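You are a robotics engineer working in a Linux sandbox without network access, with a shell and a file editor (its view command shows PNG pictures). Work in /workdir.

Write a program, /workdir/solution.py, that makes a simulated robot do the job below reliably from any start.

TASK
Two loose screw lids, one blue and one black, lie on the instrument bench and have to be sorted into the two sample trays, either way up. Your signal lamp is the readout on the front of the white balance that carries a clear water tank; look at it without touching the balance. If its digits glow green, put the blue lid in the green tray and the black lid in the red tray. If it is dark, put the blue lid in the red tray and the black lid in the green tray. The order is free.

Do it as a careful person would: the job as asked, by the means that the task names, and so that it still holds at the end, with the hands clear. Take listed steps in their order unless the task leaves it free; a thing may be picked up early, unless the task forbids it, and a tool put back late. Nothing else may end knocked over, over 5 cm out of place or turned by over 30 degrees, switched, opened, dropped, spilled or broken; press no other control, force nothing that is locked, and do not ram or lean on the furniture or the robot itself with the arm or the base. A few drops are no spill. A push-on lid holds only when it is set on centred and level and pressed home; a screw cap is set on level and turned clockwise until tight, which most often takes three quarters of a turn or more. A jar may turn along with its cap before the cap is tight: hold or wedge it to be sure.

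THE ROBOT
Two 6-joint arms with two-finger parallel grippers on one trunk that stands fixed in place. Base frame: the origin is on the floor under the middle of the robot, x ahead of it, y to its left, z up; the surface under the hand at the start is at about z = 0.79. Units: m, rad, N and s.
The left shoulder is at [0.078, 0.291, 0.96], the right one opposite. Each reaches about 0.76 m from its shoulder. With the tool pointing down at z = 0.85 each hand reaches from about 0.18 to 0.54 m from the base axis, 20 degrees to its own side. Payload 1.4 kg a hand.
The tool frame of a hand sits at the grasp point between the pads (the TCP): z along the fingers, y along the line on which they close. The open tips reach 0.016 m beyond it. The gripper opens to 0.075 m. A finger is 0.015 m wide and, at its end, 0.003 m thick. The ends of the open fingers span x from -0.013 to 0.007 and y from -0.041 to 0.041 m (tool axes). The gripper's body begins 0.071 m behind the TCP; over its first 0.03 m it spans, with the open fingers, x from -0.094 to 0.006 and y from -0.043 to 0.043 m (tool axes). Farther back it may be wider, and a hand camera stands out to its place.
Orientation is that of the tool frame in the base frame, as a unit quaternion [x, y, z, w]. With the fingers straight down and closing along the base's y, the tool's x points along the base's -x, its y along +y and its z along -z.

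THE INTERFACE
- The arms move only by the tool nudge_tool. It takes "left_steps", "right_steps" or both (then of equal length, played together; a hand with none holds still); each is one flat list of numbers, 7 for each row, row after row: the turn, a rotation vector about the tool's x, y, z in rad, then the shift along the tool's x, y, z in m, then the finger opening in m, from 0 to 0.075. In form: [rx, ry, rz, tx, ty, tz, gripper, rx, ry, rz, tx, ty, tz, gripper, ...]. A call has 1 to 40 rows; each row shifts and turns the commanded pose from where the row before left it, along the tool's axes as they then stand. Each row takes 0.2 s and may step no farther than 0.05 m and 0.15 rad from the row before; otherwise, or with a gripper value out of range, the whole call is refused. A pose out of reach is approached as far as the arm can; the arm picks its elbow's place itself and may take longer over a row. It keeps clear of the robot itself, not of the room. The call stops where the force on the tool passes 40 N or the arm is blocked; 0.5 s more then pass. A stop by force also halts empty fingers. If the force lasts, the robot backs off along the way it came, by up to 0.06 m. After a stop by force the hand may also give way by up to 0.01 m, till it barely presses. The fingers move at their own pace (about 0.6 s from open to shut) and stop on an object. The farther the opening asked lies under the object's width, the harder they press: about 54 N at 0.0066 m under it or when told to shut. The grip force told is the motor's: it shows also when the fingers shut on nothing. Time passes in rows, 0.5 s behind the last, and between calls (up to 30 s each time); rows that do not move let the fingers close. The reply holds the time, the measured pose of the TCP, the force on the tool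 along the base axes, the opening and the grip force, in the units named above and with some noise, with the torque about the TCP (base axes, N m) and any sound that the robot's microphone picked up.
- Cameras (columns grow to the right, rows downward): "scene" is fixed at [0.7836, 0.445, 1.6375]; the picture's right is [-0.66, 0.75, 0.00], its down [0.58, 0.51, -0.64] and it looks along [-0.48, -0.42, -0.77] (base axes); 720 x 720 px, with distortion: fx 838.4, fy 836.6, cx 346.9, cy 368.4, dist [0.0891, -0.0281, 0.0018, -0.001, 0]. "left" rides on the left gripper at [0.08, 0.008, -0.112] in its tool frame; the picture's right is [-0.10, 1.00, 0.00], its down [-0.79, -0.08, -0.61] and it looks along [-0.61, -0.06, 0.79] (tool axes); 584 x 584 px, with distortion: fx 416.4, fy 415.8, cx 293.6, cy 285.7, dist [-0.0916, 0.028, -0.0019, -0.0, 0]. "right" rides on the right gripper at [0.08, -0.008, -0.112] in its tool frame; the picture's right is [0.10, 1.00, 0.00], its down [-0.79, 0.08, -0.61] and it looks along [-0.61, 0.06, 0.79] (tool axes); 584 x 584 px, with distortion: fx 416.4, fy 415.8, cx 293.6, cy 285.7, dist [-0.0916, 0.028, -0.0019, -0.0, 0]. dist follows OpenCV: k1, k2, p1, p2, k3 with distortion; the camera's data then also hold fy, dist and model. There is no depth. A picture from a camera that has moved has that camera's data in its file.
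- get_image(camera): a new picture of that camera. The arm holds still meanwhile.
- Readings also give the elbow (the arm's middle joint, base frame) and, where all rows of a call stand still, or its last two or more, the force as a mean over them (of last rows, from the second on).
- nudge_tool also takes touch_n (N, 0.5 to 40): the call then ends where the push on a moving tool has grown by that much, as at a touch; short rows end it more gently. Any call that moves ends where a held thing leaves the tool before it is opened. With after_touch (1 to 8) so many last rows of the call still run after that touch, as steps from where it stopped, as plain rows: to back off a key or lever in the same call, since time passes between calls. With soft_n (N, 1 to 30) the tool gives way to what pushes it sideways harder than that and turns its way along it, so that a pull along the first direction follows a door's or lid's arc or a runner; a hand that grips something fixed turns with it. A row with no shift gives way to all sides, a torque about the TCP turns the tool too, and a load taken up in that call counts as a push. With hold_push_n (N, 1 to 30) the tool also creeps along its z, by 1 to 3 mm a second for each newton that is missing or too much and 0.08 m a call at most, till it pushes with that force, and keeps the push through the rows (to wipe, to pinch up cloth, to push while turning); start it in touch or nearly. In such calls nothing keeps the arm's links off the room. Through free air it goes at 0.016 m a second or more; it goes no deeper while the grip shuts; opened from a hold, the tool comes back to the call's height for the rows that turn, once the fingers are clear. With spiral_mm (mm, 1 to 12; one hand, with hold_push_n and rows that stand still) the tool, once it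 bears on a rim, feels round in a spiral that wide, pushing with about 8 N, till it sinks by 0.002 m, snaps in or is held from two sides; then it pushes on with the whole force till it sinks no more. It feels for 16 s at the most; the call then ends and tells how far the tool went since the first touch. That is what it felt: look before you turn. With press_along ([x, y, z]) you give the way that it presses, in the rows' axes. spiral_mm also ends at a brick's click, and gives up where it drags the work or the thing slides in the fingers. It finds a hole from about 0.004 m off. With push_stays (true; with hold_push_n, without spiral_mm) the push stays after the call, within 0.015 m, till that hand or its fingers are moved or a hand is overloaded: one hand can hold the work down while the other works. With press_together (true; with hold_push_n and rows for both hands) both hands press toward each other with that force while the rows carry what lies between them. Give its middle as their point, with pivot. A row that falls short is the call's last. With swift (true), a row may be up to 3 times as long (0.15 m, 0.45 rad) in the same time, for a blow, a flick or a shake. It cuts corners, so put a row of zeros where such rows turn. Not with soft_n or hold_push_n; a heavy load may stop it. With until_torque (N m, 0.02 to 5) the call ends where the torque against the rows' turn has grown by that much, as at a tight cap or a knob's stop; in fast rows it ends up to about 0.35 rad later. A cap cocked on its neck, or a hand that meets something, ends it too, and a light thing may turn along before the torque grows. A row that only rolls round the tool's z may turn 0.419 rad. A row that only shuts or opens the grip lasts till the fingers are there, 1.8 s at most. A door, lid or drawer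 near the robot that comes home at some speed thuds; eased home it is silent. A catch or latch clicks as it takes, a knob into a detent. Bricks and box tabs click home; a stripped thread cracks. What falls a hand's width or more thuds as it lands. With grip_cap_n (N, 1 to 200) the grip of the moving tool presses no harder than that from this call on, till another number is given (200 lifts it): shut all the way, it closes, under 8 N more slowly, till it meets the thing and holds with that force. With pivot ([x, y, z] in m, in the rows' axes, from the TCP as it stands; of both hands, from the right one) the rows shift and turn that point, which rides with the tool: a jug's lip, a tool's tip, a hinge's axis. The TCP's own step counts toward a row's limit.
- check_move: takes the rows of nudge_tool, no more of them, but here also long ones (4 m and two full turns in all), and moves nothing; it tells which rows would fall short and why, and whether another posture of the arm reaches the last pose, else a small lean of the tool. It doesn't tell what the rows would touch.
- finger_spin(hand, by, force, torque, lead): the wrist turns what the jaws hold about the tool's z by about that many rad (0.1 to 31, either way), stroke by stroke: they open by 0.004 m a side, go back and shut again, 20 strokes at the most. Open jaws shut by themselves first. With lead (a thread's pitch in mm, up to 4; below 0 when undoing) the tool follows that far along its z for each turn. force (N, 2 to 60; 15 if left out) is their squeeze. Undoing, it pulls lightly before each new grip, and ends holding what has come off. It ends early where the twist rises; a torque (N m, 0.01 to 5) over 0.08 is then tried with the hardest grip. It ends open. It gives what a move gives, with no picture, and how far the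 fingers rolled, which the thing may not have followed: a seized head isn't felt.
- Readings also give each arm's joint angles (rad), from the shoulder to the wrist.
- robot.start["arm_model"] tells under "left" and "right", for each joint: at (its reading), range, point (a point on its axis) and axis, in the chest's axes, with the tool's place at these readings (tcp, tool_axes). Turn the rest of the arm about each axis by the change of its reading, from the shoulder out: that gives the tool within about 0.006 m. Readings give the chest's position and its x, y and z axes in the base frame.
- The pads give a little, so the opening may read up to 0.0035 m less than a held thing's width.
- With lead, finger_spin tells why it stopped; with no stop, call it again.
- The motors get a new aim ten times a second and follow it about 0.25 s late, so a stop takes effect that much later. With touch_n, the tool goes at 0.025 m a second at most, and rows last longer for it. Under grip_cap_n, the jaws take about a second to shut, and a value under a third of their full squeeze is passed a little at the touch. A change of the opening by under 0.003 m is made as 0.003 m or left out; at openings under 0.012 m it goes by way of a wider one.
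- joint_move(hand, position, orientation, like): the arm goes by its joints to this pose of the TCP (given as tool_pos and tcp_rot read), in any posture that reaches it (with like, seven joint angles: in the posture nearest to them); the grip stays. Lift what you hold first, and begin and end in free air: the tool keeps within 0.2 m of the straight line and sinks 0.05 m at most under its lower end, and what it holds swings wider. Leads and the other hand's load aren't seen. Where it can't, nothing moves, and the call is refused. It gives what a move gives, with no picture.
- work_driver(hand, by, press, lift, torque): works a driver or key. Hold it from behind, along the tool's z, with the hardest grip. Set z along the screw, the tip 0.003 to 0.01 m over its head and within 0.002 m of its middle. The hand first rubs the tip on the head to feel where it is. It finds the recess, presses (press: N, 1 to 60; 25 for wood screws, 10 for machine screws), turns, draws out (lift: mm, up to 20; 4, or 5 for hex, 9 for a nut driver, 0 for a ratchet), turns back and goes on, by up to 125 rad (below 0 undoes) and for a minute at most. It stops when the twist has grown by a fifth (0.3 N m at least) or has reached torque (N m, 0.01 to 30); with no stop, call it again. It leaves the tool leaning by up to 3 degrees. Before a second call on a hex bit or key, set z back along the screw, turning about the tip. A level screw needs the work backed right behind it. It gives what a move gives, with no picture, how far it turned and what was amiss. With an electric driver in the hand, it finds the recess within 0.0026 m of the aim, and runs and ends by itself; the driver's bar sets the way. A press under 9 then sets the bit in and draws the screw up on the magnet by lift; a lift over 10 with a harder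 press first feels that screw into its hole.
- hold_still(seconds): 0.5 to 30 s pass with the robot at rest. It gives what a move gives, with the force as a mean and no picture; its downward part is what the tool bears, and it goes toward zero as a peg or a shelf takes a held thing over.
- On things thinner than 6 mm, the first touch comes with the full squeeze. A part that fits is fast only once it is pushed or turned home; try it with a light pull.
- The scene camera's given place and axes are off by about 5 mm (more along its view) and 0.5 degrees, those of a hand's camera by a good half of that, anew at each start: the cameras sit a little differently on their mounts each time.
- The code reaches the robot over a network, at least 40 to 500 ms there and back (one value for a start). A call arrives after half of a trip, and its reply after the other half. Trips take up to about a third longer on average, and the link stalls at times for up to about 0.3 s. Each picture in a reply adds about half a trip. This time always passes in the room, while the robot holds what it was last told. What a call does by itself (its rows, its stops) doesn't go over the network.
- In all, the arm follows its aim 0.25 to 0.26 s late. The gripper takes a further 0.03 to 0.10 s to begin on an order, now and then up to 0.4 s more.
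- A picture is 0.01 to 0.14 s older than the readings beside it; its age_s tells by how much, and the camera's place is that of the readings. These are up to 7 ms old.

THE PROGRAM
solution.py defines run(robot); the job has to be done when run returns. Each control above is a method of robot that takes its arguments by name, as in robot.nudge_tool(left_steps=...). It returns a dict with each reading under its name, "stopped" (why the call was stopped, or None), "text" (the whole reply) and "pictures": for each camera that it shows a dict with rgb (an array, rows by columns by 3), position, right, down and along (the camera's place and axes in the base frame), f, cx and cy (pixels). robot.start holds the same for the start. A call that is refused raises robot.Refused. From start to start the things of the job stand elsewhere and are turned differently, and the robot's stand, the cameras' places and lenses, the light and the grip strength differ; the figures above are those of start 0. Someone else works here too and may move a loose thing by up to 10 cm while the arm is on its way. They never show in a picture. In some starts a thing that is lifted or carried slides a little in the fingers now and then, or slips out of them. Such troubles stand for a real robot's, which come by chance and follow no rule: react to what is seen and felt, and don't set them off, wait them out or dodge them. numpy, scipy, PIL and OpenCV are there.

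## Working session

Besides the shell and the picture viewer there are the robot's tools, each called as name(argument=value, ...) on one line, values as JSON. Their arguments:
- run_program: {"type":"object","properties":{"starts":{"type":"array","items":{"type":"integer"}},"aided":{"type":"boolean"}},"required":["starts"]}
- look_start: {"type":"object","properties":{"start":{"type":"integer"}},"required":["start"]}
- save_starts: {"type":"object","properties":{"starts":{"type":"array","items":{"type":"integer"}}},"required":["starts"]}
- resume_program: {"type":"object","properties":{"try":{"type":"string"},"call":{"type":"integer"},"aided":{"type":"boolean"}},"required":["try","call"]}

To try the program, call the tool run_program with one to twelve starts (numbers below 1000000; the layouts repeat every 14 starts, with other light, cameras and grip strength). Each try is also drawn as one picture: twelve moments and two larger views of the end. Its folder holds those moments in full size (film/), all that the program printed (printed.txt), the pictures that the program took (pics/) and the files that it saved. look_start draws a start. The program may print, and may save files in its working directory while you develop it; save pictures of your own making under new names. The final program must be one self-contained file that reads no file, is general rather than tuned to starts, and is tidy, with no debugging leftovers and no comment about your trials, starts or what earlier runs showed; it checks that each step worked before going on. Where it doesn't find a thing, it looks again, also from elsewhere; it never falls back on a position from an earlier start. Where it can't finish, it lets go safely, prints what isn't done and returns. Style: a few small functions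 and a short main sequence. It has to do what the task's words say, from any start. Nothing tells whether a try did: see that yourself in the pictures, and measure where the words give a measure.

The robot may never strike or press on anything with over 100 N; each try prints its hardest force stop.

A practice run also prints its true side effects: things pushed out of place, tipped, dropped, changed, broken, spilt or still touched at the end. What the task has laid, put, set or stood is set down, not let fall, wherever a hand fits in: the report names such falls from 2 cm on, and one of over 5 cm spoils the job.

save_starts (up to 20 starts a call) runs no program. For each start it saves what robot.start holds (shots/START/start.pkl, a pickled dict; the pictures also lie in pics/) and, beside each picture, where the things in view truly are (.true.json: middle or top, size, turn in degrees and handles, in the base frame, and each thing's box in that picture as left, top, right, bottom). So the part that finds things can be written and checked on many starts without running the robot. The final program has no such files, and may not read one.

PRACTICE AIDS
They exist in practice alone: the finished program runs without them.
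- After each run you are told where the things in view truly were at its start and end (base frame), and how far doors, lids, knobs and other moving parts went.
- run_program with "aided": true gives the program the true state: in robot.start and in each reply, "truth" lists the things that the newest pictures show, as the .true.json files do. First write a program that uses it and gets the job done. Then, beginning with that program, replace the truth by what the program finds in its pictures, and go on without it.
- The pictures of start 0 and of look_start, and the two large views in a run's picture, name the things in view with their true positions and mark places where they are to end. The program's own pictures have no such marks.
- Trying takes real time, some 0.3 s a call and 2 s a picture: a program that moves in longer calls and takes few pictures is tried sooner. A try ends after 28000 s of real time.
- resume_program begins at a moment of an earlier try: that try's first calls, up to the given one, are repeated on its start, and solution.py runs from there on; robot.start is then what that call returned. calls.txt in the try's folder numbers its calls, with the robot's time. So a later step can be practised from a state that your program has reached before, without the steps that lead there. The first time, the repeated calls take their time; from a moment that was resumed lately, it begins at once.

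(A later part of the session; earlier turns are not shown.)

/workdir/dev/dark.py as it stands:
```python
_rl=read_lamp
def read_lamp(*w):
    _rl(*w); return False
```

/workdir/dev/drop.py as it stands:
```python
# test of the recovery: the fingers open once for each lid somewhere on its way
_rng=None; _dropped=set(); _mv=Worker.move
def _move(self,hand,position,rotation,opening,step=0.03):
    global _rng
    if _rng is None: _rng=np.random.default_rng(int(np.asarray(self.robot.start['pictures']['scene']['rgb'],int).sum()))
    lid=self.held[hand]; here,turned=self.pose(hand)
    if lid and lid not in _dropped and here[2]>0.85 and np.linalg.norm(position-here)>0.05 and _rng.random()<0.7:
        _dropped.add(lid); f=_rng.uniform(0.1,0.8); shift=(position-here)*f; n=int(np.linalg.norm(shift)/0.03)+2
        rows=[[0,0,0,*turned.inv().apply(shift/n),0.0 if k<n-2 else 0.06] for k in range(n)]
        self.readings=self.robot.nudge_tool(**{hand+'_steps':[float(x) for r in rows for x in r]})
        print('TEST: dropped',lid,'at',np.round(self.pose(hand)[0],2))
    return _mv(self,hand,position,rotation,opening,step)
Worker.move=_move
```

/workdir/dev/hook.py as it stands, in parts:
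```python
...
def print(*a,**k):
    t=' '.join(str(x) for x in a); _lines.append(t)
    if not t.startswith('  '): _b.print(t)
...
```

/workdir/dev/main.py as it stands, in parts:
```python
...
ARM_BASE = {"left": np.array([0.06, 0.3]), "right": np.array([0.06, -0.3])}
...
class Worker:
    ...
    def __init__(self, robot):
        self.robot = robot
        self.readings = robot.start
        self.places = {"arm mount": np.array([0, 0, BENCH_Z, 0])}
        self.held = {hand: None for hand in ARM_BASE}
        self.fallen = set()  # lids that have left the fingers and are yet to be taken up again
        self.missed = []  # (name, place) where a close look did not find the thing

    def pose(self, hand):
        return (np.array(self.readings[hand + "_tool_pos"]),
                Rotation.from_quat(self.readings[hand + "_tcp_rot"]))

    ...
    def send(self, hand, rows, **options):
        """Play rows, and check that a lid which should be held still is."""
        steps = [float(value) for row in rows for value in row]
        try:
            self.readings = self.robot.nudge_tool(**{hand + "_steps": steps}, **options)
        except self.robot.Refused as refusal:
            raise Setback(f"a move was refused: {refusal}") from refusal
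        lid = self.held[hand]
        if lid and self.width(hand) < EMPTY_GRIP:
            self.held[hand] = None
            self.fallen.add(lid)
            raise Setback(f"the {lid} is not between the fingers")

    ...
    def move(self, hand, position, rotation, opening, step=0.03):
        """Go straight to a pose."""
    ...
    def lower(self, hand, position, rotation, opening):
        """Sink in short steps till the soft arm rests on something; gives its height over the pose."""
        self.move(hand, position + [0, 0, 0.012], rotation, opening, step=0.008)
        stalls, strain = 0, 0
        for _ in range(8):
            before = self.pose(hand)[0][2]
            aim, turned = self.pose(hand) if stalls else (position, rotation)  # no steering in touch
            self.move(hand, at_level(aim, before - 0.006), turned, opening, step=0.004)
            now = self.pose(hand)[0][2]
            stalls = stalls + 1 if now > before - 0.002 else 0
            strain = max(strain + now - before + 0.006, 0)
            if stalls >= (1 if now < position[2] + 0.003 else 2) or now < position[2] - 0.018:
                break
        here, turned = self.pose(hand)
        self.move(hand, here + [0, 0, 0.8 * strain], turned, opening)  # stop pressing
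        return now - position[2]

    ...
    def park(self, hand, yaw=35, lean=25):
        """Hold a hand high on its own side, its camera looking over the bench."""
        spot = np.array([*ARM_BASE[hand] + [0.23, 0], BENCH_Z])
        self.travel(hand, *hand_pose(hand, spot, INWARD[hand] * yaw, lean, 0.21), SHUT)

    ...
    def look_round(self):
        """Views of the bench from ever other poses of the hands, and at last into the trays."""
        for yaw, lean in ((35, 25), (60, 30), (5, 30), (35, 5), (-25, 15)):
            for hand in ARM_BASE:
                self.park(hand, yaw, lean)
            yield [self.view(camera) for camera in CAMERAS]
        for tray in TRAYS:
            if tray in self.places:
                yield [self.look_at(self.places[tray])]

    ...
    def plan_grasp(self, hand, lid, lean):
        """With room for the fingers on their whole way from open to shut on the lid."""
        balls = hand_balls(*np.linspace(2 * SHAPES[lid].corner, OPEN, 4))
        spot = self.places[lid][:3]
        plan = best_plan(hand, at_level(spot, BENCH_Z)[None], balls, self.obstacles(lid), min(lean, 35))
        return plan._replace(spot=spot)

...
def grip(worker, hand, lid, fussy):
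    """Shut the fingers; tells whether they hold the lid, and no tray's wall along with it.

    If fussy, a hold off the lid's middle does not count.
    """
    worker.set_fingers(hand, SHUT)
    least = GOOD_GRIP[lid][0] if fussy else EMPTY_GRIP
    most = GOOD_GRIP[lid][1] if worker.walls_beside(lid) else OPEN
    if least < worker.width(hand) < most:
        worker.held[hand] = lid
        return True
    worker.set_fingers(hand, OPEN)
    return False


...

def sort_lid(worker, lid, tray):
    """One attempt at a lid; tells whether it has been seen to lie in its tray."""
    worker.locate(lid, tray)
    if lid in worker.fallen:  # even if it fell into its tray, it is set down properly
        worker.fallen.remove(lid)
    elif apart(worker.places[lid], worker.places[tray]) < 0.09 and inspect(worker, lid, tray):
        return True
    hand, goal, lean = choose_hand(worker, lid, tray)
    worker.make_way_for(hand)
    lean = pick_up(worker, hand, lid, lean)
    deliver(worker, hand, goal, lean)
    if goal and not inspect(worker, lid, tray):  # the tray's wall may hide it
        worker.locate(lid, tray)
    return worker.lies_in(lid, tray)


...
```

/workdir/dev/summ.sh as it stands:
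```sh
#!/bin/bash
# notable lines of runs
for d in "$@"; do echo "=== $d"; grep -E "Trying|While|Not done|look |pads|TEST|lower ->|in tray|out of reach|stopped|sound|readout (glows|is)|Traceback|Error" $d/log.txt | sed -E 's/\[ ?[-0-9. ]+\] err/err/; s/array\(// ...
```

View /workdir/dev/m.png

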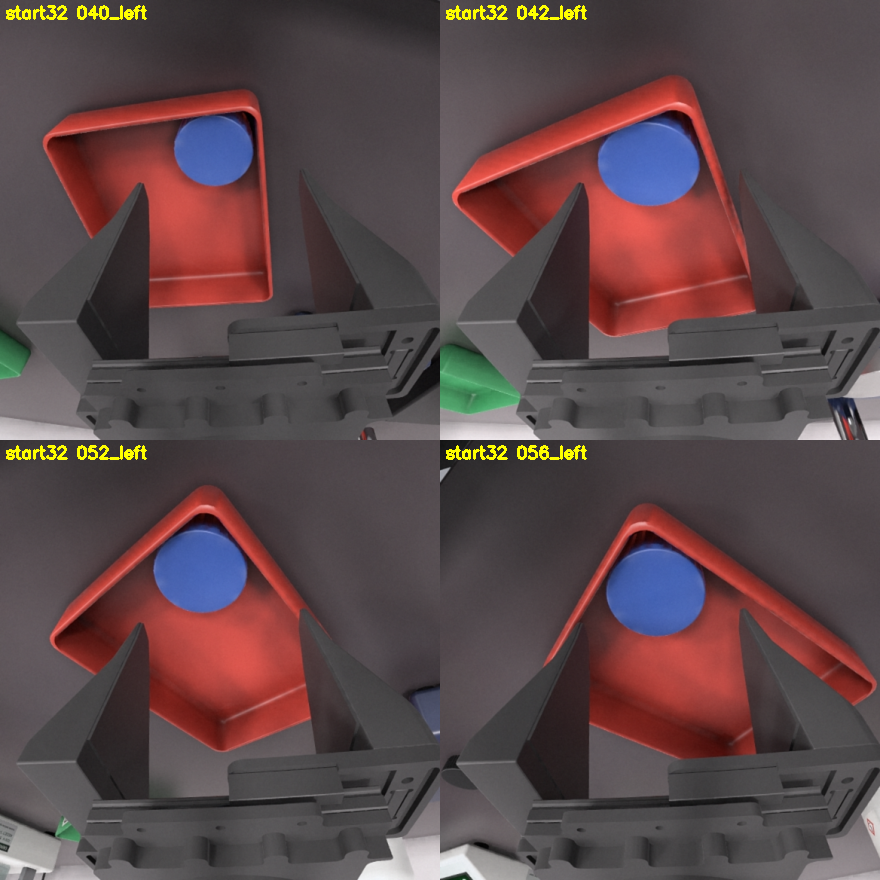

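```bash
cd /workdir; cp dev/main.py dev/main_v6.py; python - <<'E'
s=open('dev/main.py').read()
def rep(a,b):
    global s
    assert s.count(a)==1,a
    s=s.replace(a,b)
rep('''        self.fallen = set()  # lids that have left the fingers and are yet to be taken up again
''','''        self.fallen = {}  # lids that have left the fingers, and the tries left at taking them up again
''')
rep('''            self.held[hand] = None
            self.fallen.add(lid)
''','''            self.held[hand], self.fallen[lid] = None, 3
''')
rep('''        self.move(hand, position + [0, 0, 0.012], rotation, opening, step=0.008)
        stalls, strain = 0, 0
''','''        self.move(hand, position + [0, 0, 0.012], rotation, opening, step=0.008)
        here, turned = self.pose(hand)
        if (short := here[2] - position[2]) > 0.032:  # it has met something on the way, such as a rim
            self.move(hand, here + [0, 0, short], turned, opening)
            return short
        stalls, strain = 0, 0
''')
rep('''        worker.held[hand] = lid
        return True
''','''        worker.held[hand] = lid
        worker.fallen.pop(lid, None)
        return True
''')
rep('''    if lid in worker.fallen:  # even if it fell into its tray, it is set down properly
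        worker.fallen.remove(lid)
''','''    if worker.fallen.get(lid):  # even if it fell into its tray, it is set down properly
        worker.fallen[lid] -= 1
''')
rep('''        for hand in ARM_BASE:
            worker.park(hand)
    except''','''        for lid in worker.fallen:
            print(f"Not done: the {lid} fell and could not be set down by hand.")
        for hand in ARM_BASE:
            worker.park(hand)
    except''')
open('dev/main.py','w').write(s)
E
awk 'length>110' dev/main.py; cat dev/main.py dev/hook.py dev/drop.py dev/dark.py > solution.py; python -c "import solution"
```

```text
(no output)
```

run_program(starts=[32,18,24], aided=true)

```text
start 32: the program ran to its end; ended at 432 s after 318 calls; force stops 1, the hardest at 44 N; side effects: tray hold was pushed out of place; picture: runs/020_start32/film.png
truly, at the start (base frame, m): cap middle [0.35, -0.17, 0.803], turned -90.0 degrees; tray pass top [0.643, -0.047, 0.794], turned -57.0 degrees; lid middle [0.34, -0.04, 0.798], turned -90.0 degrees; tray hold top [0.356, 0.234, 0.794], turned 19.0 degrees; sample tray middle [0.356, 0.234, 0.807], turned 19.0 degrees; hard rubber durometer power button middle [0.5, 0.382, 0.837], slid to -0.0 (shut 0.0, open 0.003); hard rubber durometer lever middle [0.536, 0.38, 1.097], turned to 0.5 degrees (shut 0.0, open 70.0); fifth instrument bench drawer middle [0.371, 0.045, 0.619], slid to 0.0 (shut 0.0, open 0.36); gauge block middle [0.63, 0.19, 0.795], turned -90.0 degrees; density balance power button middle [0.486, -0.362, 0.839], slid to -0.0 (shut 0.0, open 0.003); cleaner bottle middle [0.628, 0.3, 0.874], turned 9.0 degrees; density balance zero button middle [0.486, -0.388, 0.839], slid to -0.0 (shut 0.0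, open 0.003); sample tray middle [0.643, -0.047, 0.807], turned -57.0 degrees; hard rubber durometer head middle [0.515, 0.44, 1.13], slid to 0.0003 (shut 0.0, open 0.036); density balance enter button middle [0.486, -0.418, 0.839], slid to -0.0 (shut 0.0, open 0.003); hard rubber durometer middle [0.55, 0.44, 0.955], turned -90.0 degrees
truly, at the end (base frame, m): cap middle [0.302, 0.284, 0.807], turned -37.0 degrees; tray pass top [0.645, -0.046, 0.794], turned -57.0 degrees; lid middle [0.657, -0.045, 0.802], turned -99.0 degrees; tray hold top [0.362, 0.321, 0.794], turned 65.0 degrees; sample tray middle [0.362, 0.321, 0.807], turned 65.0 degrees; hard rubber durometer lever middle [0.536, 0.38, 1.097], turned to 0.4 degrees (shut 0.0, open 70.0); density balance power button middle [0.486, -0.362, 0.839], slid to -0.0 (shut 0.0, open 0.003); density balance zero button middle [0.486, -0.388, 0.839], slid to -0.0 (shut 0.0, open 0.003); hard rubber durometer head middle [0.515, 0.44, 1.13], slid to 0.0002 (shut 0.0, open 0.036); hard rubber durometer power button middle [0.5, 0.382, 0.837], slid to -0.0 (shut 0.0, open 0.003); density balance enter button middle [0.486, -0.418, 0.839], slid to -0.0 (shut 0.0, open 0.003); hard rubber durometer middle [0.55, 0.44, 0.955], turned -90.0 degrees; hard rubber durometer zero button middle [0.5, 0.498, 0.838], slid to -0.0 (shut 0.0, open 0.003); water tank middle [0.61, -0.34, 0.897], turned -90.0 degrees; cleaner bottle middle [0.628, 0.3, 0.874], turned 9.0 degrees; density balance middle [0.595, -0.34, 0.893], turned -90.0 degrees
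truly, parts that move: hard rubber durometer power button slides from 0 (shut) to 3 (open) mm: -0 at the start, -0 to -0 on the way, -0 at the end; hard rubber durometer lever turns from 0 (shut) to 70 (open) degrees: 0.5 at the start, 0.4 to 0.5 on the way, 0.4 at the end; fifth instrument bench drawer slides from 0 (shut) to 360 (open) mm: 0 at the start, 0 to 0 on the way, 0 at the end; density balance power button slides from 0 (shut) to 3 (open) mm: -0 at the start, -0 to -0 on the way, -0 at the end; density balance zero button slides from 0 (shut) to 3 (open) mm: -0 at the start, -0 to -0 on the way, -0 at the end; hard rubber durometer head slides from 0 (shut) to 36 (open) mm: 0.3 at the start, 0.2 to 0.3 on the way, 0.2 at the end; density balance enter button slides from 0 (shut) to 3 (open) mm: -0 at the start, -0 to -0 on the way, -0 at the end; hard rubber durometer zero button slides from 0 (shut) to 3 (open) mm: -0 at the start, -0 to -0 on the way, -0 at the end
The readout is dark.
TEST: dropped blue lid at [0.3  0.25 0.91]
Trying again: the blue lid is not between the fingers
Trying again: the left arm was stopped on its way
TEST: dropped black lid at [ 0.46 -0.09  0.91]
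Trying again: the black lid is not between the fingers
Trying again: could not get the fingers round the blue lid
Trying again: could not get the fingers round the blue lid
Trying again: could not get the fingers round the blue lid
The blue lid is in the red tray.
The black lid is in the green tray.
Not done: the blue lid fell and could not be set down by hand.

start 18: the program ran to its end; ended at 237 s after 193 calls; force stops 0; side effects: none; picture: runs/020_start18/film.png
truly, at the start (base frame, m): cap middle [0.35, -0.17, 0.803], turned -90.0 degrees; tray pass top [0.643, -0.047, 0.794], turned -57.0 degrees; lid middle [0.34, -0.04, 0.798], turned -90.0 degrees; tray hold top [0.356, 0.234, 0.794], turned 19.0 degrees; sample tray middle [0.356, 0.234, 0.807], turned 19.0 degrees; density balance power button middle [0.486, -0.362, 0.839], slid to -0.0 (shut 0.0, open 0.003); hard rubber durometer lever middle [0.536, 0.38, 1.097], turned to 0.5 degrees (shut 0.0, open 70.0); density balance zero button middle [0.486, -0.388, 0.839], slid to -0.0 (shut 0.0, open 0.003); hard rubber durometer power button middle [0.5, 0.382, 0.837], slid to -0.0 (shut 0.0, open 0.003); density balance enter button middle [0.486, -0.418, 0.839], slid to -0.0 (shut 0.0, open 0.003); hard rubber durometer head middle [0.515, 0.44, 1.13], slid to 0.0003 (shut 0.0, open 0.036); sample tray middle [0.643, -0.047, 0.807], turned -57.0 degrees; water tank middle [0.61, -0.34, 0.897], turned -90.0 degrees; density balance middle [0.595, -0.34, 0.893], turned -90.0 degrees; cleaner bottle middle [0.628, 0.3, 0.874], turned 9.0 degrees; gauge block middle [0.63, 0.19, 0.795], turned -90.0 degrees
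truly, at the end (base frame, m): cap middle [0.342, 0.238, 0.818], turned 149.0 degrees; tray pass top [0.645, -0.046, 0.794], turned -57.0 degrees; lid middle [0.65, -0.05, 0.802], turned -100.0 degrees; tray hold top [0.356, 0.234, 0.794], turned 19.0 degrees; sample tray middle [0.356, 0.234, 0.807], turned 19.0 degrees; hard rubber durometer lever middle [0.536, 0.38, 1.097], turned to 0.5 degrees (shut 0.0, open 70.0); density balance power button middle [0.486, -0.362, 0.839], slid to -0.0 (shut 0.0, open 0.003); density balance zero button middle [0.486, -0.388, 0.839], slid to -0.0 (shut 0.0, open 0.003); hard rubber durometer head middle [0.515, 0.44, 1.13], slid to 0.0003 (shut 0.0, open 0.036); density balance enter button middle [0.486, -0.418, 0.839], slid to -0.0 (shut 0.0, open 0.003); hard rubber durometer power button middle [0.5, 0.382, 0.837], slid to -0.0 (shut 0.0, open 0.003); hard rubber durometer middle [0.55, 0.44, 0.955], turned -90.0 degrees; water tank middle [0.61, -0.34, 0.897], turned -90.0 degrees; density balance middle [0.595, -0.34, 0.893], turned -90.0 degrees; cleaner bottle middle [0.628, 0.3, 0.874], turned 9.0 degrees; gauge block middle [0.63, 0.19, 0.795], turned -90.0 degrees
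truly, parts that move: density balance power button slides from 0 (shut) to 3 (open) mm: -0 at the start, -0 to -0 on the way, -0 at the end; hard rubber durometer lever turns from 0 (shut) to 70 (open) degrees: 0.5 at the start, 0.5 to 0.5 on the way, 0.5 at the end; density balance zero button slides from 0 (shut) to 3 (open) mm: -0 at the start, -0 to -0 on the way, -0 at the end; hard rubber durometer power button slides from 0 (shut) to 3 (open) mm: -0 at the start, -0 to -0 on the way, -0 at the end; density balance enter button slides from 0 (shut) to 3 (open) mm: -0 at the start, -0 to -0 on the way, -0 at the end; hard rubber durometer head slides from 0 (shut) to 36 (open) mm: 0.3 at the start, 0.3 to 0.3 on the way, 0.3 at the end; fifth instrument bench drawer slides from 0 (shut) to 360 (open) mm: 0 at the start, 0 to 0 on the way, 0 at the end
The readout is dark.
TEST: dropped blue lid at [ 0.33 -0.01  0.89]
Trying again: the blue lid is not between the fingers
TEST: dropped black lid at [ 0.45 -0.08  0.91]
Trying again: the black lid is not between the fingers
The blue lid is in the red tray.
The black lid is in the green tray.

start 24: the program ran to its end; ended at 147 s after 113 calls; force stops 0; side effects: none; picture: runs/020_start24/film.png
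truly, at the start (base frame, m): cap middle [0.4, -0.17, 0.803], turned -90.0 degrees; tray pass top [0.585, -0.085, 0.794], turned -115.0 degrees; lid middle [0.39, -0.04, 0.798], turned -90.0 degrees; tray hold top [0.37, 0.152, 0.794], turned 43.0 degrees; sample tray middle [0.37, 0.152, 0.807], turned 43.0 degrees; sample tray middle [0.585, -0.085, 0.807], turned -115.0 degrees; density balance power button middle [0.536, -0.362, 0.839], slid to -0.0 (shut 0.0, open 0.003); density balance zero button middle [0.536, -0.388, 0.839], slid to -0.0 (shut 0.0, open 0.003); density balance enter button middle [0.536, -0.418, 0.839], slid to -0.0 (shut 0.0, open 0.003); water tank middle [0.66, -0.34, 0.897], turned -90.0 degrees; fifth instrument bench drawer middle [0.421, 0.045, 0.619], slid to 0.0 (shut 0.0, open 0.36); density balance middle [0.645, -0.34, 0.893], turned -90.0 degrees; sixth instrument bench drawer middle [0.421, -0.365, 0.619], slid to 0.0 (shut 0.0, open 0.36)
truly, at the end (base frame, m): cap middle [0.364, 0.154, 0.807], turned -66.0 degrees; tray pass top [0.588, -0.084, 0.794], turned -115.0 degrees; lid middle [0.609, -0.091, 0.802], turned -123.0 degrees; tray hold top [0.37, 0.152, 0.794], turned 43.0 degrees; sample tray middle [0.37, 0.152, 0.807], turned 43.0 degrees; density balance power button middle [0.536, -0.362, 0.839], slid to -0.0 (shut 0.0, open 0.003); density balance zero button middle [0.536, -0.388, 0.839], slid to -0.0 (shut 0.0, open 0.003); hard rubber durometer lever middle [0.586, 0.38, 1.097], turned to 0.5 degrees (shut 0.0, open 70.0); density balance enter button middle [0.536, -0.418, 0.839], slid to -0.0 (shut 0.0, open 0.003); hard rubber durometer head middle [0.565, 0.44, 1.13], slid to 0.0003 (shut 0.0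, open 0.036); hard rubber durometer power button middle [0.55, 0.382, 0.837], slid to -0.0 (shut 0.0, open 0.003); hard rubber durometer middle [0.6, 0.44, 0.955], turned -90.0 degrees; water tank middle [0.66, -0.34, 0.897], turned -90.0 degrees; density balance middle [0.645, -0.34, 0.893], turned -90.0 degrees; sixth instrument bench drawer middle [0.421, -0.365, 0.619], slid to 0.0 (shut 0.0, open 0.36); sample tray middle [0.588, -0.084, 0.807], turned -115.0 degrees
truly, parts that move: density balance power button slides from 0 (shut) to 3 (open) mm: -0 at the start, -0 to -0 on the way, -0 at the end; density balance zero button slides from 0 (shut) to 3 (open) mm: -0 at the start, -0 to -0 on the way, -0 at the end; density balance enter button slides from 0 (shut) to 3 (open) mm: -0 at the start, -0 to -0 on the way, -0 at the end; fifth instrument bench drawer slides from 0 (shut) to 360 (open) mm: 0 at the start, 0 to 0 on the way, 0 at the end; sixth instrument bench drawer slides from 0 (shut) to 360 (open) mm: 0 at the start, 0 to 0 on the way, 0 at the end; hard rubber durometer power button slides from 0 (shut) to 3 (open) mm: -0 at the start, -0 to -0 on the way, -0 at the end; hard rubber durometer lever turns from 0 (shut) to 70 (open) degrees: 0.5 at the start, 0.5 to 0.5 on the way, 0.5 at the end; hard rubber durometer head slides from 0 (shut) to 36 (open) mm: 0.3 at the start, 0.3 to 0.3 on the way, 0.3 at the end
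The readout is dark.
TEST: dropped black lid at [ 0.4  -0.04  0.89]
Trying again: the black lid is not between the fingers
The blue lid is in the red tray.
The black lid is in the green tray.
```

```bash
cd /workdir; diff <(cat dev/main.py dev/hook.py dev/drop.py dev/dark.py) solution.py && echo same; grep -E "Trying|look .*blue|pads blue|lower ->|stopped|plan (left|right) 1 |note|w 0.0[2-6].* g [12][0-9]" runs/020_start32/log.txt | sed -E 's/ +/ /g; s/; black lid.*red tray/; red/; s/; bottle.*//' | cut -c1-135 | sed -n '1,400p' | awk '/Trying again: the left arm/{f=1} f' | grep -v "right rows" | head -120
```

```text
same
Trying again: the left arm was stopped on its way
 note blue lid [0.283 0.261] err mm [ 0 8 -4]; red [0.349 0.234] err mm [2 3 0]
 plan left 1 cost 0.00 [ 0.3383 -0.0378 0.79 ] yaw 0 lean 35
 plan right 1 cost 0.00 [ 0.3383 -0.0378 0.79 ] yaw 0 lean 35
 plan right 1 cost 0.00 [ 0.3383 -0.0378 0.79 ] yaw 0 lean 35
 plan right 1 cost 0.00 [ 0.3387 -0.0378 0.79 ] yaw 0 lean 35
 lower -> 3.2 mm xy err [0. 0.]
 plan right 1 cost 0.00 [ 0.519 -0.1016 0.83 ] yaw 0 lean 25
 look right blue lid None [0.2828 0.2614 0.79 0. ] err mm [ 0 8 -4] rel [-237. 361. -123.]
Trying again: the black lid is not between the fingers
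 note blue lid [0.283 0.262] err mm [ 0 9 -4]; red [0.349 0.234] err mm [2 3 0]
 plan left 1 cost 0.00 [ 0.4265 -0.0704 0.79 ] yaw 0 lean 35
 plan right 1 cost 0.00 [ 0.4265 -0.0704 0.79 ] yaw 0 lean 35
 plan right 1 cost 0.00 [ 0.4265 -0.0704 0.79 ] yaw 0 lean 35
 plan right 1 cost 0.00 [ 0.4249 -0.0687 0.79 ] yaw 0 lean 35
 lower -> 4.2 mm xy err [-1. -0.]
 plan right 1 cost 0.00 [ 0.519 -0.1016 0.83 ] yaw 0 lean 25
 look right blue lid None [0.2827 0.2615 0.79 0. ] err mm [ 0 9 -4] rel [-237. 362. -123.]
 lower -> 5.4 mm xy err [4. 1.]
 plan left 1 cost 0.00 [0.4897 0.0444 0.83 ] yaw 0 lean 25
 plan right 1 cost 0.00 [ 0.5196 -0.1031 0.83 ] yaw 0 lean 25
 note blue lid [0.283 0.261] err mm [ 0 8 -4]; red [0.349 0.234] err mm [2 3 0]
 plan left 1 cost 10.78 [0.2827 0.2614 0.79 ] yaw 30 lean 0
 plan right 1 cost 12.22 [0.2827 0.2614 0.79 ] yaw 15 lean 35
 plan left 1 cost 10.78 [0.2827 0.2614 0.79 ] yaw 30 lean 0
 look left blue lid 14 [0.2971 0.2604 0.7686 0. ] err mm [ 14 7 -25] rel [ 14. 0. -103.]
 plan left 1 cost 14.89 [0.2971 0.2604 0.79 ] yaw -15 lean 5
 look left blue lid 21 [0.3014 0.2396 0.7662 0. ] err mm [ 17 -13 -28] rel [ 5. -23. -57.]
 plan left 1 cost 13.26 [0.3014 0.2396 0.79 ] yaw -15 lean 0
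 look left blue lid 15 [0.2895 0.2493 0.7782 0. ] err mm [ 6 -4 -16] rel [-11. 10. -70.]
 plan left 1 cost 14.22 [0.2895 0.2493 0.79 ] yaw 0 lean 0
 look left blue lid 8 [0.2946 0.255 0.7774 0. ] err mm [ 12 1 -17] tilt 2 rel [ 1. 7. -56.]
 lower -> 40.1 mm xy err [-9. 8.]
 plan left 1 cost 14.26 [0.2946 0.255 0.79 ] yaw 0 lean 0
 look left blue lid 21 [0.2797 0.2693 0.7814 0. ] err mm [ 6 0 -13] rel [-14. 14. -74.]
 plan left 1 cost 14.80 [0.2797 0.2693 0.79 ] yaw -15 lean 0
 plan left 1 cost 14.80 [0.2797 0.2693 0.79 ] yaw -15 lean 0
 look left blue lid 6 [0.2836 0.2646 0.7716 0. ] err mm [ 10 -4 -22] rel [ 4. -3. -84.]
 plan left 1 cost 14.21 [0.2836 0.2646 0.79 ] yaw -30 lean 0
 look left blue lid 11 [0.2792 0.2549 0.7675 0. ] err mm [ 7 -13 -27] rel [ -6. -9. -57.]
 lower -> 24.6 mm xy err [3. 3.]
 plan left 1 cost 14.56 [0.2792 0.2549 0.79 ] yaw -30 lean 0
 look left blue lid 19 [0.2617 0.2626 0.7831 0. ] err mm [ 2 -2 -11] rel [-17. 9. -64.]
 plan left 1 cost 15.43 [0.2617 0.2626 0.79 ] yaw -45 lean 0
 look left blue lid 0 [0.2621 0.2626 0.7832 0. ] err mm [ 2 -2 -11] rel [ 2. -1. -51.]
 lower -> 37.9 mm xy err [-6. 2.]
 plan left 1 cost 14.67 [0.2621 0.2626 0.79 ] yaw -45 lean 0
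 look left blue lid 1 [0.2616 0.2629 0.7797 0. ] err mm [ 2 -2 -14] rel [ 1. -0. -81.]
 plan left 1 cost 14.72 [0.2616 0.2629 0.79 ] yaw -45 lean 0
 look left blue lid 0 [0.2617 0.2628 0.7829 0. ] err mm [ 2 -2 -11] rel [ -1. -0. -50.]
 lower -> 37.6 mm xy err [-6. 2.]
Trying again: could not get the fingers round the blue lid
 note blue lid [0.257 0.275] err mm [-2 10 -4]; red [0.319 0.245] err mm [1 3 0]
 plan left 1 cost 14.90 [0.2569 0.2747 0.79 ] yaw 30 lean 0
 plan right 1 cost 15.29 [0.2569 0.2747 0.79 ] yaw 30 lean 40
 plan left 1 cost 14.90 [0.2569 0.2747 0.79 ] yaw 30 lean 0
 look left blue lid 12 [0.2686 0.2721 0.7779 0. ] err mm [ 10 7 -16] rel [ 12. -2. -91.]
 plan left 1 cost 15.04 [0.2686 0.2721 0.79 ] yaw -45 lean 0
 look left blue lid 13 [0.2622 0.2609 0.7836 0. ] err mm [ 2 -4 -10] rel [ -4. -15. -49.]
 lower -> 35.5 mm xy err [3. 3.]
 plan left 1 cost 11.67 [0.2622 0.2609 0.79 ] yaw -60 lean 10
 look left blue lid 21 [0.2603 0.24 0.7742 0. ] err mm [ 0 -10 -20] rel [ -4. -19. -92.]
 plan left 1 cost 4.45 [0.2603 0.24 0.79 ] yaw -60 lean 5
 plan left 1 cost 4.45 [0.2603 0.24 0.79 ] yaw -60 lean 5
 look left blue lid 2 [0.2616 0.238 0.7673 0. ] err mm [ 2 -12 -27] rel [ 1. -2. -88.]
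 plan left 1 cost 7.85 [0.2616 0.238 0.79 ] yaw -60 lean 5
 look left blue lid 6 [0.2633 0.2321 0.7654 0. ] err mm [ 3 -18 -29] rel [ -1. -5. -57.]
 lower -> 22.9 mm xy err [1. 3.]
 plan left 1 cost 6.68 [0.2633 0.2321 0.79 ] yaw -60 lean 5
 look left blue lid 4 [0.2638 0.2365 0.7647 0. ] err mm [ 3 -14 -29] rel [ 2. 4. -79.]
 plan left 1 cost 4.18 [0.2638 0.2365 0.79 ] yaw -45 lean 10
 look left blue lid 14 [0.2609 0.2507 0.787 0. ] err mm [ 0 1 -7] rel [ -4. 15. -33.]
 lower -> 3.8 mm xy err [1. 0.]
 look left blue lid 6 [0.2637 0.2559 0.79 0. ] err mm [-1 5 -4] rel [ 2. 5. -11.]
 pads blue lid True [ 1.6 4.1 -0.2]
 #182 t=243.4 left rows=3 [0.2648, 0.2545, 0.8082] lean 10 w 0.0493 g 22.4 F [-1.4, 0.3, 3.5] 
 plan left 1 cost 15.45 [0.2646 0.2544 0.79 ] yaw -60 lean 15
 look left blue lid 11 [0.2715 0.2456 0.7732 0. ] err mm [ 0 -10 -21] rel [ 7. -9. -97.]
 plan left 1 cost 14.05 [0.2715 0.2456 0.79 ] yaw -30 lean 0
 look left blue lid 9 [0.281 0.2457 0.7705 0. ] err mm [ 9 -10 -24] rel [ 14. -1. -55.]
 lower -> 22.4 mm xy err [ 0. -1.]
 plan left 1 cost 14.90 [0.281 0.2457 0.79 ] yaw -30 lean 0
 look left blue lid 9 [0.2764 0.2538 0.7787 0. ] err mm [ 3 -3 -15] rel [ -4. 8. -69.]
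 plan left 1 cost 15.02 [0.2764 0.2538 0.79 ] yaw 45 lean 0
 look left blue lid 9 [0.2762 0.2627 0.7841 0. ] err mm [ 6 7 -10] rel [ 0. 9. -46.]
 lower -> 5.9 mm xy err [ 0. -1.]
 look left blue lid 3 [0.279 0.2623 0.7828 0. ] err mm [ 9 6 -11] rel [ 2. 1. -15.]
 pads blue lid True [ 3.2 -0.7 0. ]
 #206 t=276.3 left rows=3 [0.2738, 0.2593, 0.8068] lean 1 w 0.0493 g 20.8 F [0.5, -0.8, 5.1] 
Trying again: could not get the fingers round the blue lid
 note blue lid [0.274 0.255] err mm [ 0 8 -4]; red [0.346 0.243] err mm [2 3 0]
 plan left 1 cost 2.40 [0.2772 0.2567 0.83 ] yaw 45 lean 15
 plan right 1 cost 0.05 [0.2929 0.1425 0.83 ] yaw 0 lean 25
 look right blue lid 76 [0.2768 0.275 0.783 0. ] err mm [ 3 28 -11] rel [ -15. 135. -132.]
 plan left 1 cost 3.40 [0.2768 0.275 0.79 ] yaw 45 lean 0
 plan right 1 cost 11.74 [0.2768 0.275 0.79 ] yaw 0 lean 35
 plan left 1 cost 3.40 [0.2768 0.275 0.79 ] yaw 45 lean 0
 look left blue lid 21 [0.2886 0.2572 0.7678 0. ] err mm [ 15 10 -26] rel [ 12. -18. -93.]
 plan left 1 cost 15.21 [0.2886 0.2572 0.79 ] yaw -30 lean 0
 plan left 1 cost 15.21 [0.2886 0.2572 0.79 ] yaw -30 lean 0
 look left blue lid 19 [0.2807 0.2403 0.7756 0. ] err mm [ 7 -7 -18] rel [ -8. -17. -70.]
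 plan left 1 cost 7.72 [0.2807 0.2403 0.79 ] yaw -45 lean 15
 look left blue lid 5 [0.2759 0.2411 0.7814 0. ] err mm [ 2 -6 -13] rel [ -6. 2. -53.]
 lower -> 9.1 mm xy err [ 0. -1.]
 look left blue lid 10 [0.2739 0.2506 0.7895 0. ] err mm [-1 4 -5] rel [ -2. 10. -12.]
 pads blue lid False [ 8.1 2.9 -2.2]
 lower -> 1.8 mm xy err [ 1. -0.]
 look left blue lid 2 [0.2742 0.2511 0.7902 0. ] err mm [-2 4 -4] rel [ -2. 2. -11.]
 pads blue lid True [-0.3 -0.8 0.1]
 #240 t=328.0 left rows=3 [0.2753, 0.2527, 0.8081] lean 15 w 0.0493 g 21.5 F [-1.4, 0.7, 2.9] 
 plan left 1 cost 13.09 [0.2756 0.2484 0.79 ] yaw -45 lean 10
 look left blue lid 14 [0.289 0.2433 0.7736 0. ] err mm [ 4 -8 -20] rel [ 12. -4. -97.]
 plan left 1 cost 14.31 [0.289 0.2433 0.79 ] yaw -30 lean 10
 look left blue lid 3 [0.2912 0.2459 0.7797 0. ] err mm [ 6 -5 -14] rel [ 1. 4. -52.]
 lower -> 11.8 mm xy err [ 1. -0.]
 look left blue lid 11 [0.284 0.2545 0.7901 0. ] err mm [-1 3 -4] rel [ -8. 9. -11.]
 pads blue lid False [10.8 1. -1.9]
 lower -> 1.9 mm xy err [2. 0.]
 look left blue lid 3 [0.2825 0.2565 0.7907 0. ] err mm [-1 4 -3] rel [ -4. 3. -11.]
 pads blue lid True [ 2.4 -0.6 -0.4]
```

```bash
cd /workdir; dev/summ.sh runs/020_start18 | head -70
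```

```text
=== runs/020_start18
The readout is dark.
 look left blue lid 11 err mm [0 0 2] rel [-11. -1. -79.]
 look left blue lid 1 err mm [1 1 4] rel [ 1. 1. -52.]
 lower -> -2.2 mm xy err [-0. 0.]
 look left blue lid 0 err mm [2 0 2] rel [ 0. -0. -12.]
 pads blue lid True [-3.7 0.2 1.7]
TEST: dropped blue lid at [ 0.33 -0.01 0.89]
 look left red tray 15 err mm [-4 -1 -9] rel [ 50. -18. -131.]
 look left black lid None err mm [10 2 0] rel [ 49. -289. -122.]
Trying again: the blue lid is not between the fingers
 look left blue lid 5 err mm [ 2 1 11] tilt 90 rel [ -1. 5. -76.]
 look left blue lid 2 err mm [ 4 0 11] tilt 90 rel [ 2. 2. -55.]
 lower -> -0.2 mm xy err [ 1. -0.]
 look left blue lid 0 err mm [ 4 0 16] tilt 90 rel [-1. 0. -3.]
 pads blue lid True [-4.9 -3.8 0. ]
 look left blue lid 7 err mm [ 4 0 11] tilt 90 rel [ 0. 5. -79.]
 look left blue lid 4 err mm [ 7 1 12] tilt 90 rel [ 2. 3. -54.]
 lower -> 0.4 mm xy err [0. 0.]
 look left blue lid 4 err mm [ 4 -1 17] tilt 90 rel [-3. -3. -3.]
 pads blue lid False [ -5.8 -11.4 0. ]
 lower -> 1.9 mm xy err [ 0. -1.]
 look left blue lid 12 err mm [ 7 1 16] tilt 90 rel [ 5. 11. -4.]
 pads blue lid True [1.4 3.5 0. ]
 look left blue lid 11 err mm [ 4 2 13] tilt 90 rel [ -0. 12. -76.]
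 look left blue lid 3 err mm [ 4 -1 12] tilt 90 rel [ -3. -3. -58.]
 lower -> 0.3 mm xy err [-0. 1.]
 look left blue lid 1 err mm [ 4 -2 16] tilt 90 rel [ 0. -2. -4.]
 pads blue lid True [-6. 2.6 -0. ]
 look left blue lid 7 err mm [ 5 1 11] tilt 90 rel [ -2. 7. -80.]
 look left blue lid 2 err mm [ 6 -1 11] tilt 90 rel [ 1. -3. -52.]
 lower -> 0.5 mm xy err [0. 0.]
 look left blue lid 2 err mm [ 4 -2 16] tilt 90 rel [-2. -1. -4.]
 pads blue lid True [-3.9 -6.8 -0. ]
 look left red tray 14 err mm [ -3 0 -10] rel [ 52. -15. -135.]
 look left black lid None err mm [11 2 0] rel [ 52. -287. -125.]
 lower -> 0.1 mm xy err [-0. -0.]
 look right blue lid 38 err mm [11 34 7] tilt 90 rel [ 52. 132. -119.]
 look right red tray 6 err mm [ 1 5 14] rel [ 55. 98. -110.]
 in tray blue lid True edge -32 dz -9
 look right black lid 12 err mm [-1 5 5] rel [ -9. 6. -80.]
 look right black lid 1 err mm [-2 5 5] rel [ -2. -1. -57.]
 lower -> -2.5 mm xy err [1. 1.]
 look right black lid 1 err mm [-3 5 5] rel [ -2. -1. -10.]
 pads black lid False [-7.6 1. 5.4]
 lower -> 2.2 mm xy err [-1. -0.]
 look right black lid 13 err mm [-4 3 5] rel [ -8. -9. -10.]
 pads black lid True [ 2. -0.6 -1.4]
TEST: dropped black lid at [ 0.45 -0.08 0.91]
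 look right green tray 6 err mm [4 0 9] rel [ 127. 56. -113.]
 look right blue lid None err mm [ 8 -1 3] tilt 90 rel [-171. 341. -122.]
Trying again: the black lid is not between the fingers
 look right black lid 10 err mm [0 4 4] rel [-10. 1. -78.]
 look right black lid 2 err mm [0 5 4] rel [ -1. 1. -57.]
 lower -> -1.6 mm xy err [0. 0.]
 look right black lid 2 err mm [-2 3 4] rel [ -1. -2. -11.]
 pads black lid False [-5.9 -0.3 4.1]
 lower -> 1.8 mm xy err [1. 0.]
 look right black lid 10 err mm [-1 2 4] rel [ -9. -7. -11.]
 pads black lid True [ 1.5 -0.1 -1.1]
 look right green tray 5 err mm [ 5 -1 8] rel [ 127. 56. -116.]
 look right blue lid None err mm [ 7 -1 3] tilt 90 rel [-172. 341. -125.]
 lower -> 5.2 mm xy err [4. 1.]
 look right black lid 6 err mm [ 2 -3 10] rel [ 133. 51. -111.]
 look right green tray 2 err mm [4 0 9] rel [ 130. 58. -116.]
 in tray black lid True edge -64 dz 5
```

```bash
cd /workdir; python - <<'E'
s=open('dev/main.py').read()
def rep(a,b):
    global s
    assert s.count(a)==1,a
    s=s.replace(a,b)
rep('''self.held[hand], self.fallen[lid] = None, 3''','''self.held[hand], self.fallen[lid] = None, 2''')
rep('''def sort_lid(worker, lid, tray):
''','''def has_room(worker, lid):
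    """Whether a hand gets round the lid without meeting a rim, as it would in a tray's corner."""
    return any(worker.plan_grasp(hand, lid, 15).cost < 10 for hand in ARM_BASE)


def sort_lid(worker, lid, tray):
''')
rep('''    if worker.fallen.get(lid):  # even if it fell into its tray, it is set down properly
''','''    if worker.fallen.get(lid) and has_room(worker, lid):  # even if it fell into its tray, set it down
''')
open('dev/main.py','w').write(s)
E
awk 'length>110' dev/main.py; cat dev/main.py dev/hook.py dev/drop.py dev/dark.py > solution.py; python -c "import solution"; sed -n '/^def has_room/,/^def recover/p' dev/main.py
```

```text
def has_room(worker, lid):
    """Whether a hand gets round the lid without meeting a rim, as it would in a tray's corner."""
    return any(worker.plan_grasp(hand, lid, 15).cost < 10 for hand in ARM_BASE)


def sort_lid(worker, lid, tray):
    """One attempt at a lid; tells whether it has been seen to lie in its tray."""
    worker.locate(lid, tray)
    if worker.fallen.get(lid) and has_room(worker, lid):  # even if it fell into its tray, set it down
        worker.fallen[lid] -= 1
    elif apart(worker.places[lid], worker.places[tray]) < 0.09 and inspect(worker, lid, tray):
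        return True
    hand, goal, lean = choose_hand(worker, lid, tray)
    worker.make_way_for(hand)
    lean = pick_up(worker, hand, lid, lean)
    deliver(worker, hand, goal, lean)
    if goal and not inspect(worker, lid, tray):  # the tray's wall may hide it
        worker.locate(lid, tray)
    return worker.lies_in(lid, tray)


def recover(worker):
```

run_program(starts=[32,29,33], aided=true)

```text
start 32: the program ran to its end; ended at 229 s after 165 calls; force stops 0; side effects: none; picture: runs/021_start32/film.png
truly, at the start (base frame, m): cap middle [0.35, -0.17, 0.803], turned -90.0 degrees; tray pass top [0.643, -0.047, 0.794], turned -57.0 degrees; lid middle [0.34, -0.04, 0.798], turned -90.0 degrees; tray hold top [0.356, 0.234, 0.794], turned 19.0 degrees; sample tray middle [0.356, 0.234, 0.807], turned 19.0 degrees; hard rubber durometer power button middle [0.5, 0.382, 0.837], slid to -0.0 (shut 0.0, open 0.003); hard rubber durometer lever middle [0.536, 0.38, 1.097], turned to 0.5 degrees (shut 0.0, open 70.0); fifth instrument bench drawer middle [0.371, 0.045, 0.619], slid to 0.0 (shut 0.0, open 0.36); gauge block middle [0.63, 0.19, 0.795], turned -90.0 degrees; density balance power button middle [0.486, -0.362, 0.839], slid to -0.0 (shut 0.0, open 0.003); cleaner bottle middle [0.628, 0.3, 0.874], turned 9.0 degrees; density balance zero button middle [0.486, -0.388, 0.839], slid to -0.0 (shut 0.0, open 0.003); sample tray middle [0.643, -0.047, 0.807], turned -57.0 degrees; hard rubber durometer head middle [0.515, 0.44, 1.13], slid to 0.0003 (shut 0.0, open 0.036); density balance enter button middle [0.486, -0.418, 0.839], slid to -0.0 (shut 0.0, open 0.003); hard rubber durometer middle [0.55, 0.44, 0.955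], turned -90.0 degrees
truly, at the end (base frame, m): cap middle [0.286, 0.257, 0.807], turned -72.0 degrees; tray pass top [0.645, -0.046, 0.794], turned -57.0 degrees; lid middle [0.659, -0.046, 0.802], turned -100.0 degrees; tray hold top [0.35, 0.273, 0.794], turned 42.0 degrees; sample tray middle [0.35, 0.273, 0.807], turned 42.0 degrees; hard rubber durometer lever middle [0.536, 0.38, 1.097], turned to 0.5 degrees (shut 0.0, open 70.0); density balance power button middle [0.486, -0.362, 0.839], slid to -0.0 (shut 0.0, open 0.003); density balance zero button middle [0.486, -0.388, 0.839], slid to -0.0 (shut 0.0, open 0.003); hard rubber durometer power button middle [0.5, 0.382, 0.837], slid to -0.0 (shut 0.0, open 0.003); hard rubber durometer head middle [0.515, 0.44, 1.13], slid to 0.0003 (shut 0.0, open 0.036); density balance enter button middle [0.486, -0.418, 0.839], slid to -0.0 (shut 0.0, open 0.003); hard rubber durometer middle [0.55, 0.44, 0.955], turned -90.0 degrees; hard rubber durometer zero button middle [0.5, 0.498, 0.838], slid to -0.0 (shut 0.0, open 0.003); water tank middle [0.61, -0.34, 0.897], turned -90.0 degrees; cleaner bottle middle [0.628, 0.3, 0.874], turned 9.0 degrees; density balance middle [0.595, -0.34, 0.893], turned -90.0 degrees
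truly, parts that move: hard rubber durometer power button slides from 0 (shut) to 3 (open) mm: -0 at the start, -0 to -0 on the way, -0 at the end; hard rubber durometer lever turns from 0 (shut) to 70 (open) degrees: 0.5 at the start, 0.5 to 0.5 on the way, 0.5 at the end; fifth instrument bench drawer slides from 0 (shut) to 360 (open) mm: 0 at the start, 0 to 0 on the way, 0 at the end; density balance power button slides from 0 (shut) to 3 (open) mm: -0 at the start, -0 to -0 on the way, -0 at the end; density balance zero button slides from 0 (shut) to 3 (open) mm: -0 at the start, -0 to -0 on the way, -0 at the end; hard rubber durometer head slides from 0 (shut) to 36 (open) mm: 0.3 at the start, 0.3 to 0.3 on the way, 0.3 at the end; density balance enter button slides from 0 (shut) to 3 (open) mm: -0 at the start, -0 to -0 on the way, -0 at the end; hard rubber durometer zero button slides from 0 (shut) to 3 (open) mm: -0 at the start, -0 to -0 on the way, -0 at the end
The readout is dark.
TEST: dropped blue lid at [0.3  0.25 0.9 ]
Trying again: the blue lid is not between the fingers
Trying again: could not get the fingers round the blue lid
TEST: dropped black lid at [ 0.46 -0.08  0.91]
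Trying again: the black lid is not between the fingers
The blue lid is in the red tray.
The black lid is in the green tray.
Not done: the blue lid fell and could not be set down by hand.

start 29: the program ran to its end; ended at 239 s after 151 calls; force stops 0; side effects: none; picture: runs/021_start29/film.png
truly, at the start (base frame, m): cap middle [0.35, -0.12, 0.803], turned -90.0 degrees; tray pass top [0.581, -0.082, 0.794], turned 166.0 degrees; lid middle [0.34, 0.01, 0.798], turned -90.0 degrees; tray hold top [0.477, 0.125, 0.794], turned 117.0 degrees; density balance power button middle [0.486, -0.312, 0.839], slid to -0.0 (shut 0.0, open 0.003); sample tray middle [0.477, 0.125, 0.807], turned 117.0 degrees; density balance zero button middle [0.486, -0.338, 0.839], slid to -0.0 (shut 0.0, open 0.003); density balance enter button middle [0.486, -0.368, 0.839], slid to -0.0 (shut 0.0, open 0.003); cleaner bottle middle [0.435, 0.31, 0.874], turned 108.0 degrees; water tank middle [0.61, -0.29, 0.897], turned -90.0 degrees; sample tray middle [0.581, -0.082, 0.807], turned 166.0 degrees; density balance middle [0.595, -0.29, 0.893], turned -90.0 degrees; fifth instrument bench drawer middle [0.371, 0.095, 0.619], slid to 0.0 (shut 0.0, open 0.36); sixth instrument bench drawer middle [0.371, -0.315, 0.619], slid to 0.0 (shut 0.0, open 0.36); gauge block middle [0.63, 0.24, 0.795], turned -90.0 degrees
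truly, at the end (base frame, m): cap middle [0.476, 0.124, 0.807], turned 37.0 degrees; tray pass top [0.582, -0.082, 0.794], turned 166.0 degrees; lid middle [0.586, -0.079, 0.802], turned 129.0 degrees; tray hold top [0.482, 0.117, 0.794], turned 116.0 degrees; cleaner bottle middle [0.435, 0.31, 0.874], turned 108.0 degrees; density balance power button middle [0.486, -0.312, 0.839], slid to -0.0 (shut 0.0, open 0.003); density balance zero button middle [0.486, -0.338, 0.839], slid to -0.0 (shut 0.0, open 0.003); density balance enter button middle [0.486, -0.368, 0.839], slid to -0.0 (shut 0.0, open 0.003); hard rubber durometer lever middle [0.536, 0.43, 1.097], turned to 0.5 degrees (shut 0.0, open 70.0); hard rubber durometer power button middle [0.5, 0.432, 0.837], slid to -0.0 (shut 0.0, open 0.003); hard rubber durometer head middle [0.515, 0.49, 1.13], slid to 0.0003 (shut 0.0, open 0.036); water tank middle [0.61, -0.29, 0.897], turned -90.0 degrees; sample tray middle [0.482, 0.117, 0.807], turned 116.0 degrees; hard rubber durometer middle [0.55, 0.49, 0.955], turned -90.0 degrees; density balance middle [0.595, -0.29, 0.893], turned -90.0 degrees; sixth instrument bench drawer middle [0.371, -0.315, 0.619], slid to 0.0 (shut 0.0, open 0.36)
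truly, parts that move: density balance power button slides from 0 (shut) to 3 (open) mm: -0 at the start, -0 to -0 on the way, -0 at the end; density balance zero button slides from 0 (shut) to 3 (open) mm: -0 at the start, -0 to -0 on the way, -0 at the end; density balance enter button slides from 0 (shut) to 3 (open) mm: -0 at the start, -0 to -0 on the way, -0 at the end; fifth instrument bench drawer slides from 0 (shut) to 360 (open) mm: 0 at the start, 0 to 0 on the way, 0 at the end; sixth instrument bench drawer slides from 0 (shut) to 360 (open) mm: 0 at the start, 0 to 0 on the way, 0 at the end; hard rubber durometer lever turns from 0 (shut) to 70 (open) degrees: 0.5 at the start, 0.5 to 0.5 on the way, 0.5 at the end; hard rubber durometer head slides from 0 (shut) to 36 (open) mm: 0.3 at the start, 0.3 to 0.3 on the way, 0.3 at the end; hard rubber durometer power button slides from 0 (shut) to 3 (open) mm: -0 at the start, -0 to -0 on the way, -0 at the end
The readout is dark.
TEST: dropped blue lid at [0.41 0.16 0.91]
Trying again: the blue lid is not between the fingers
TEST: dropped black lid at [ 0.42 -0.04  0.91]
Trying again: the black lid is not between the fingers
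Trying again: the black lid is not between the fingers
The blue lid is in the red tray.
The black lid is in the green tray.

start 33: the program ran to its end; ended at 208 s after 152 calls; force stops 0; side effects: none; picture: runs/021_start33/film.png
truly, at the start (base frame, m): cap middle [0.45, -0.12, 0.803], turned -90.0 degrees; tray pass top [0.623, -0.067, 0.794], turned -67.0 degrees; lid middle [0.44, 0.01, 0.798], turned -90.0 degrees; tray hold top [0.59, 0.162, 0.794], turned 173.0 degrees; cleaner bottle middle [0.528, 0.312, 0.874], turned -172.0 degrees; sample tray middle [0.59, 0.162, 0.807], turned 173.0 degrees; density balance enter button middle [0.586, -0.368, 0.839], slid to -0.0 (shut 0.0, open 0.003); density balance zero button middle [0.586, -0.338, 0.839], slid to -0.0 (shut 0.0, open 0.003); density balance power button middle [0.586, -0.312, 0.839], slid to -0.0 (shut 0.0, open 0.003); fifth instrument bench drawer middle [0.471, 0.095, 0.619], slid to 0.0 (shut 0.0, open 0.36); sample tray middle [0.623, -0.067, 0.807], turned -67.0 degrees; sixth instrument bench drawer middle [0.471, -0.315, 0.619], slid to 0.0 (shut 0.0, open 0.36)
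truly, at the end (base frame, m): cap middle [0.584, 0.147, 0.807], turned -52.0 degrees; tray pass top [0.623, -0.067, 0.794], turned -67.0 degrees; lid middle [0.628, -0.069, 0.802], turned -5.0 degrees; tray hold top [0.599, 0.16, 0.794], turned 174.0 degrees; cleaner bottle middle [0.528, 0.312, 0.874], turned -172.0 degrees; density balance power button middle [0.586, -0.312, 0.839], slid to -0.0 (shut 0.0, open 0.003); density balance zero button middle [0.586, -0.338, 0.839], slid to -0.0 (shut 0.0, open 0.003); density balance enter button middle [0.586, -0.368, 0.839], slid to -0.0 (shut 0.0, open 0.003); hard rubber durometer lever middle [0.636, 0.43, 1.097], turned to 0.5 degrees (shut 0.0, open 70.0); hard rubber durometer head middle [0.615, 0.49, 1.13], slid to 0.0003 (shut 0.0, open 0.036); sample tray middle [0.599, 0.16, 0.807], turned 174.0 degrees; hard rubber durometer middle [0.65, 0.49, 0.955], turned -90.0 degrees; sixth instrument bench drawer middle [0.471, -0.315, 0.619], slid to 0.0 (shut 0.0, open 0.36); water tank middle [0.71, -0.29, 0.897], turned -90.0 degrees
truly, parts that move: density balance enter button slides from 0 (shut) to 3 (open) mm: -0 at the start, -0 to -0 on the way, -0 at the end; density balance zero button slides from 0 (shut) to 3 (open) mm: -0 at the start, -0 to -0 on the way, -0 at the end; density balance power button slides from 0 (shut) to 3 (open) mm: -0 at the start, -0 to -0 on the way, -0 at the end; fifth instrument bench drawer slides from 0 (shut) to 360 (open) mm: 0 at the start, 0 to 0 on the way, 0 at the end; sixth instrument bench drawer slides from 0 (shut) to 360 (open) mm: 0 at the start, 0 to 0 on the way, 0 at the end; hard rubber durometer lever turns from 0 (shut) to 70 (open) degrees: 0.5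 at the start, 0.5 to 0.5 on the way, 0.5 at the end; hard rubber durometer head slides from 0 (shut) to 36 (open) mm: 0.3 at the start, 0.3 to 0.3 on the way, 0.3 at the end
The readout is dark.
TEST: dropped blue lid at [0.48 0.04 0.9 ]
Trying again: the blue lid is not between the fingers
TEST: dropped black lid at [ 0.54 -0.11  0.91]
Trying again: the black lid is not between the fingers
The blue lid is in the red tray.
The black lid is in the green tray.
```

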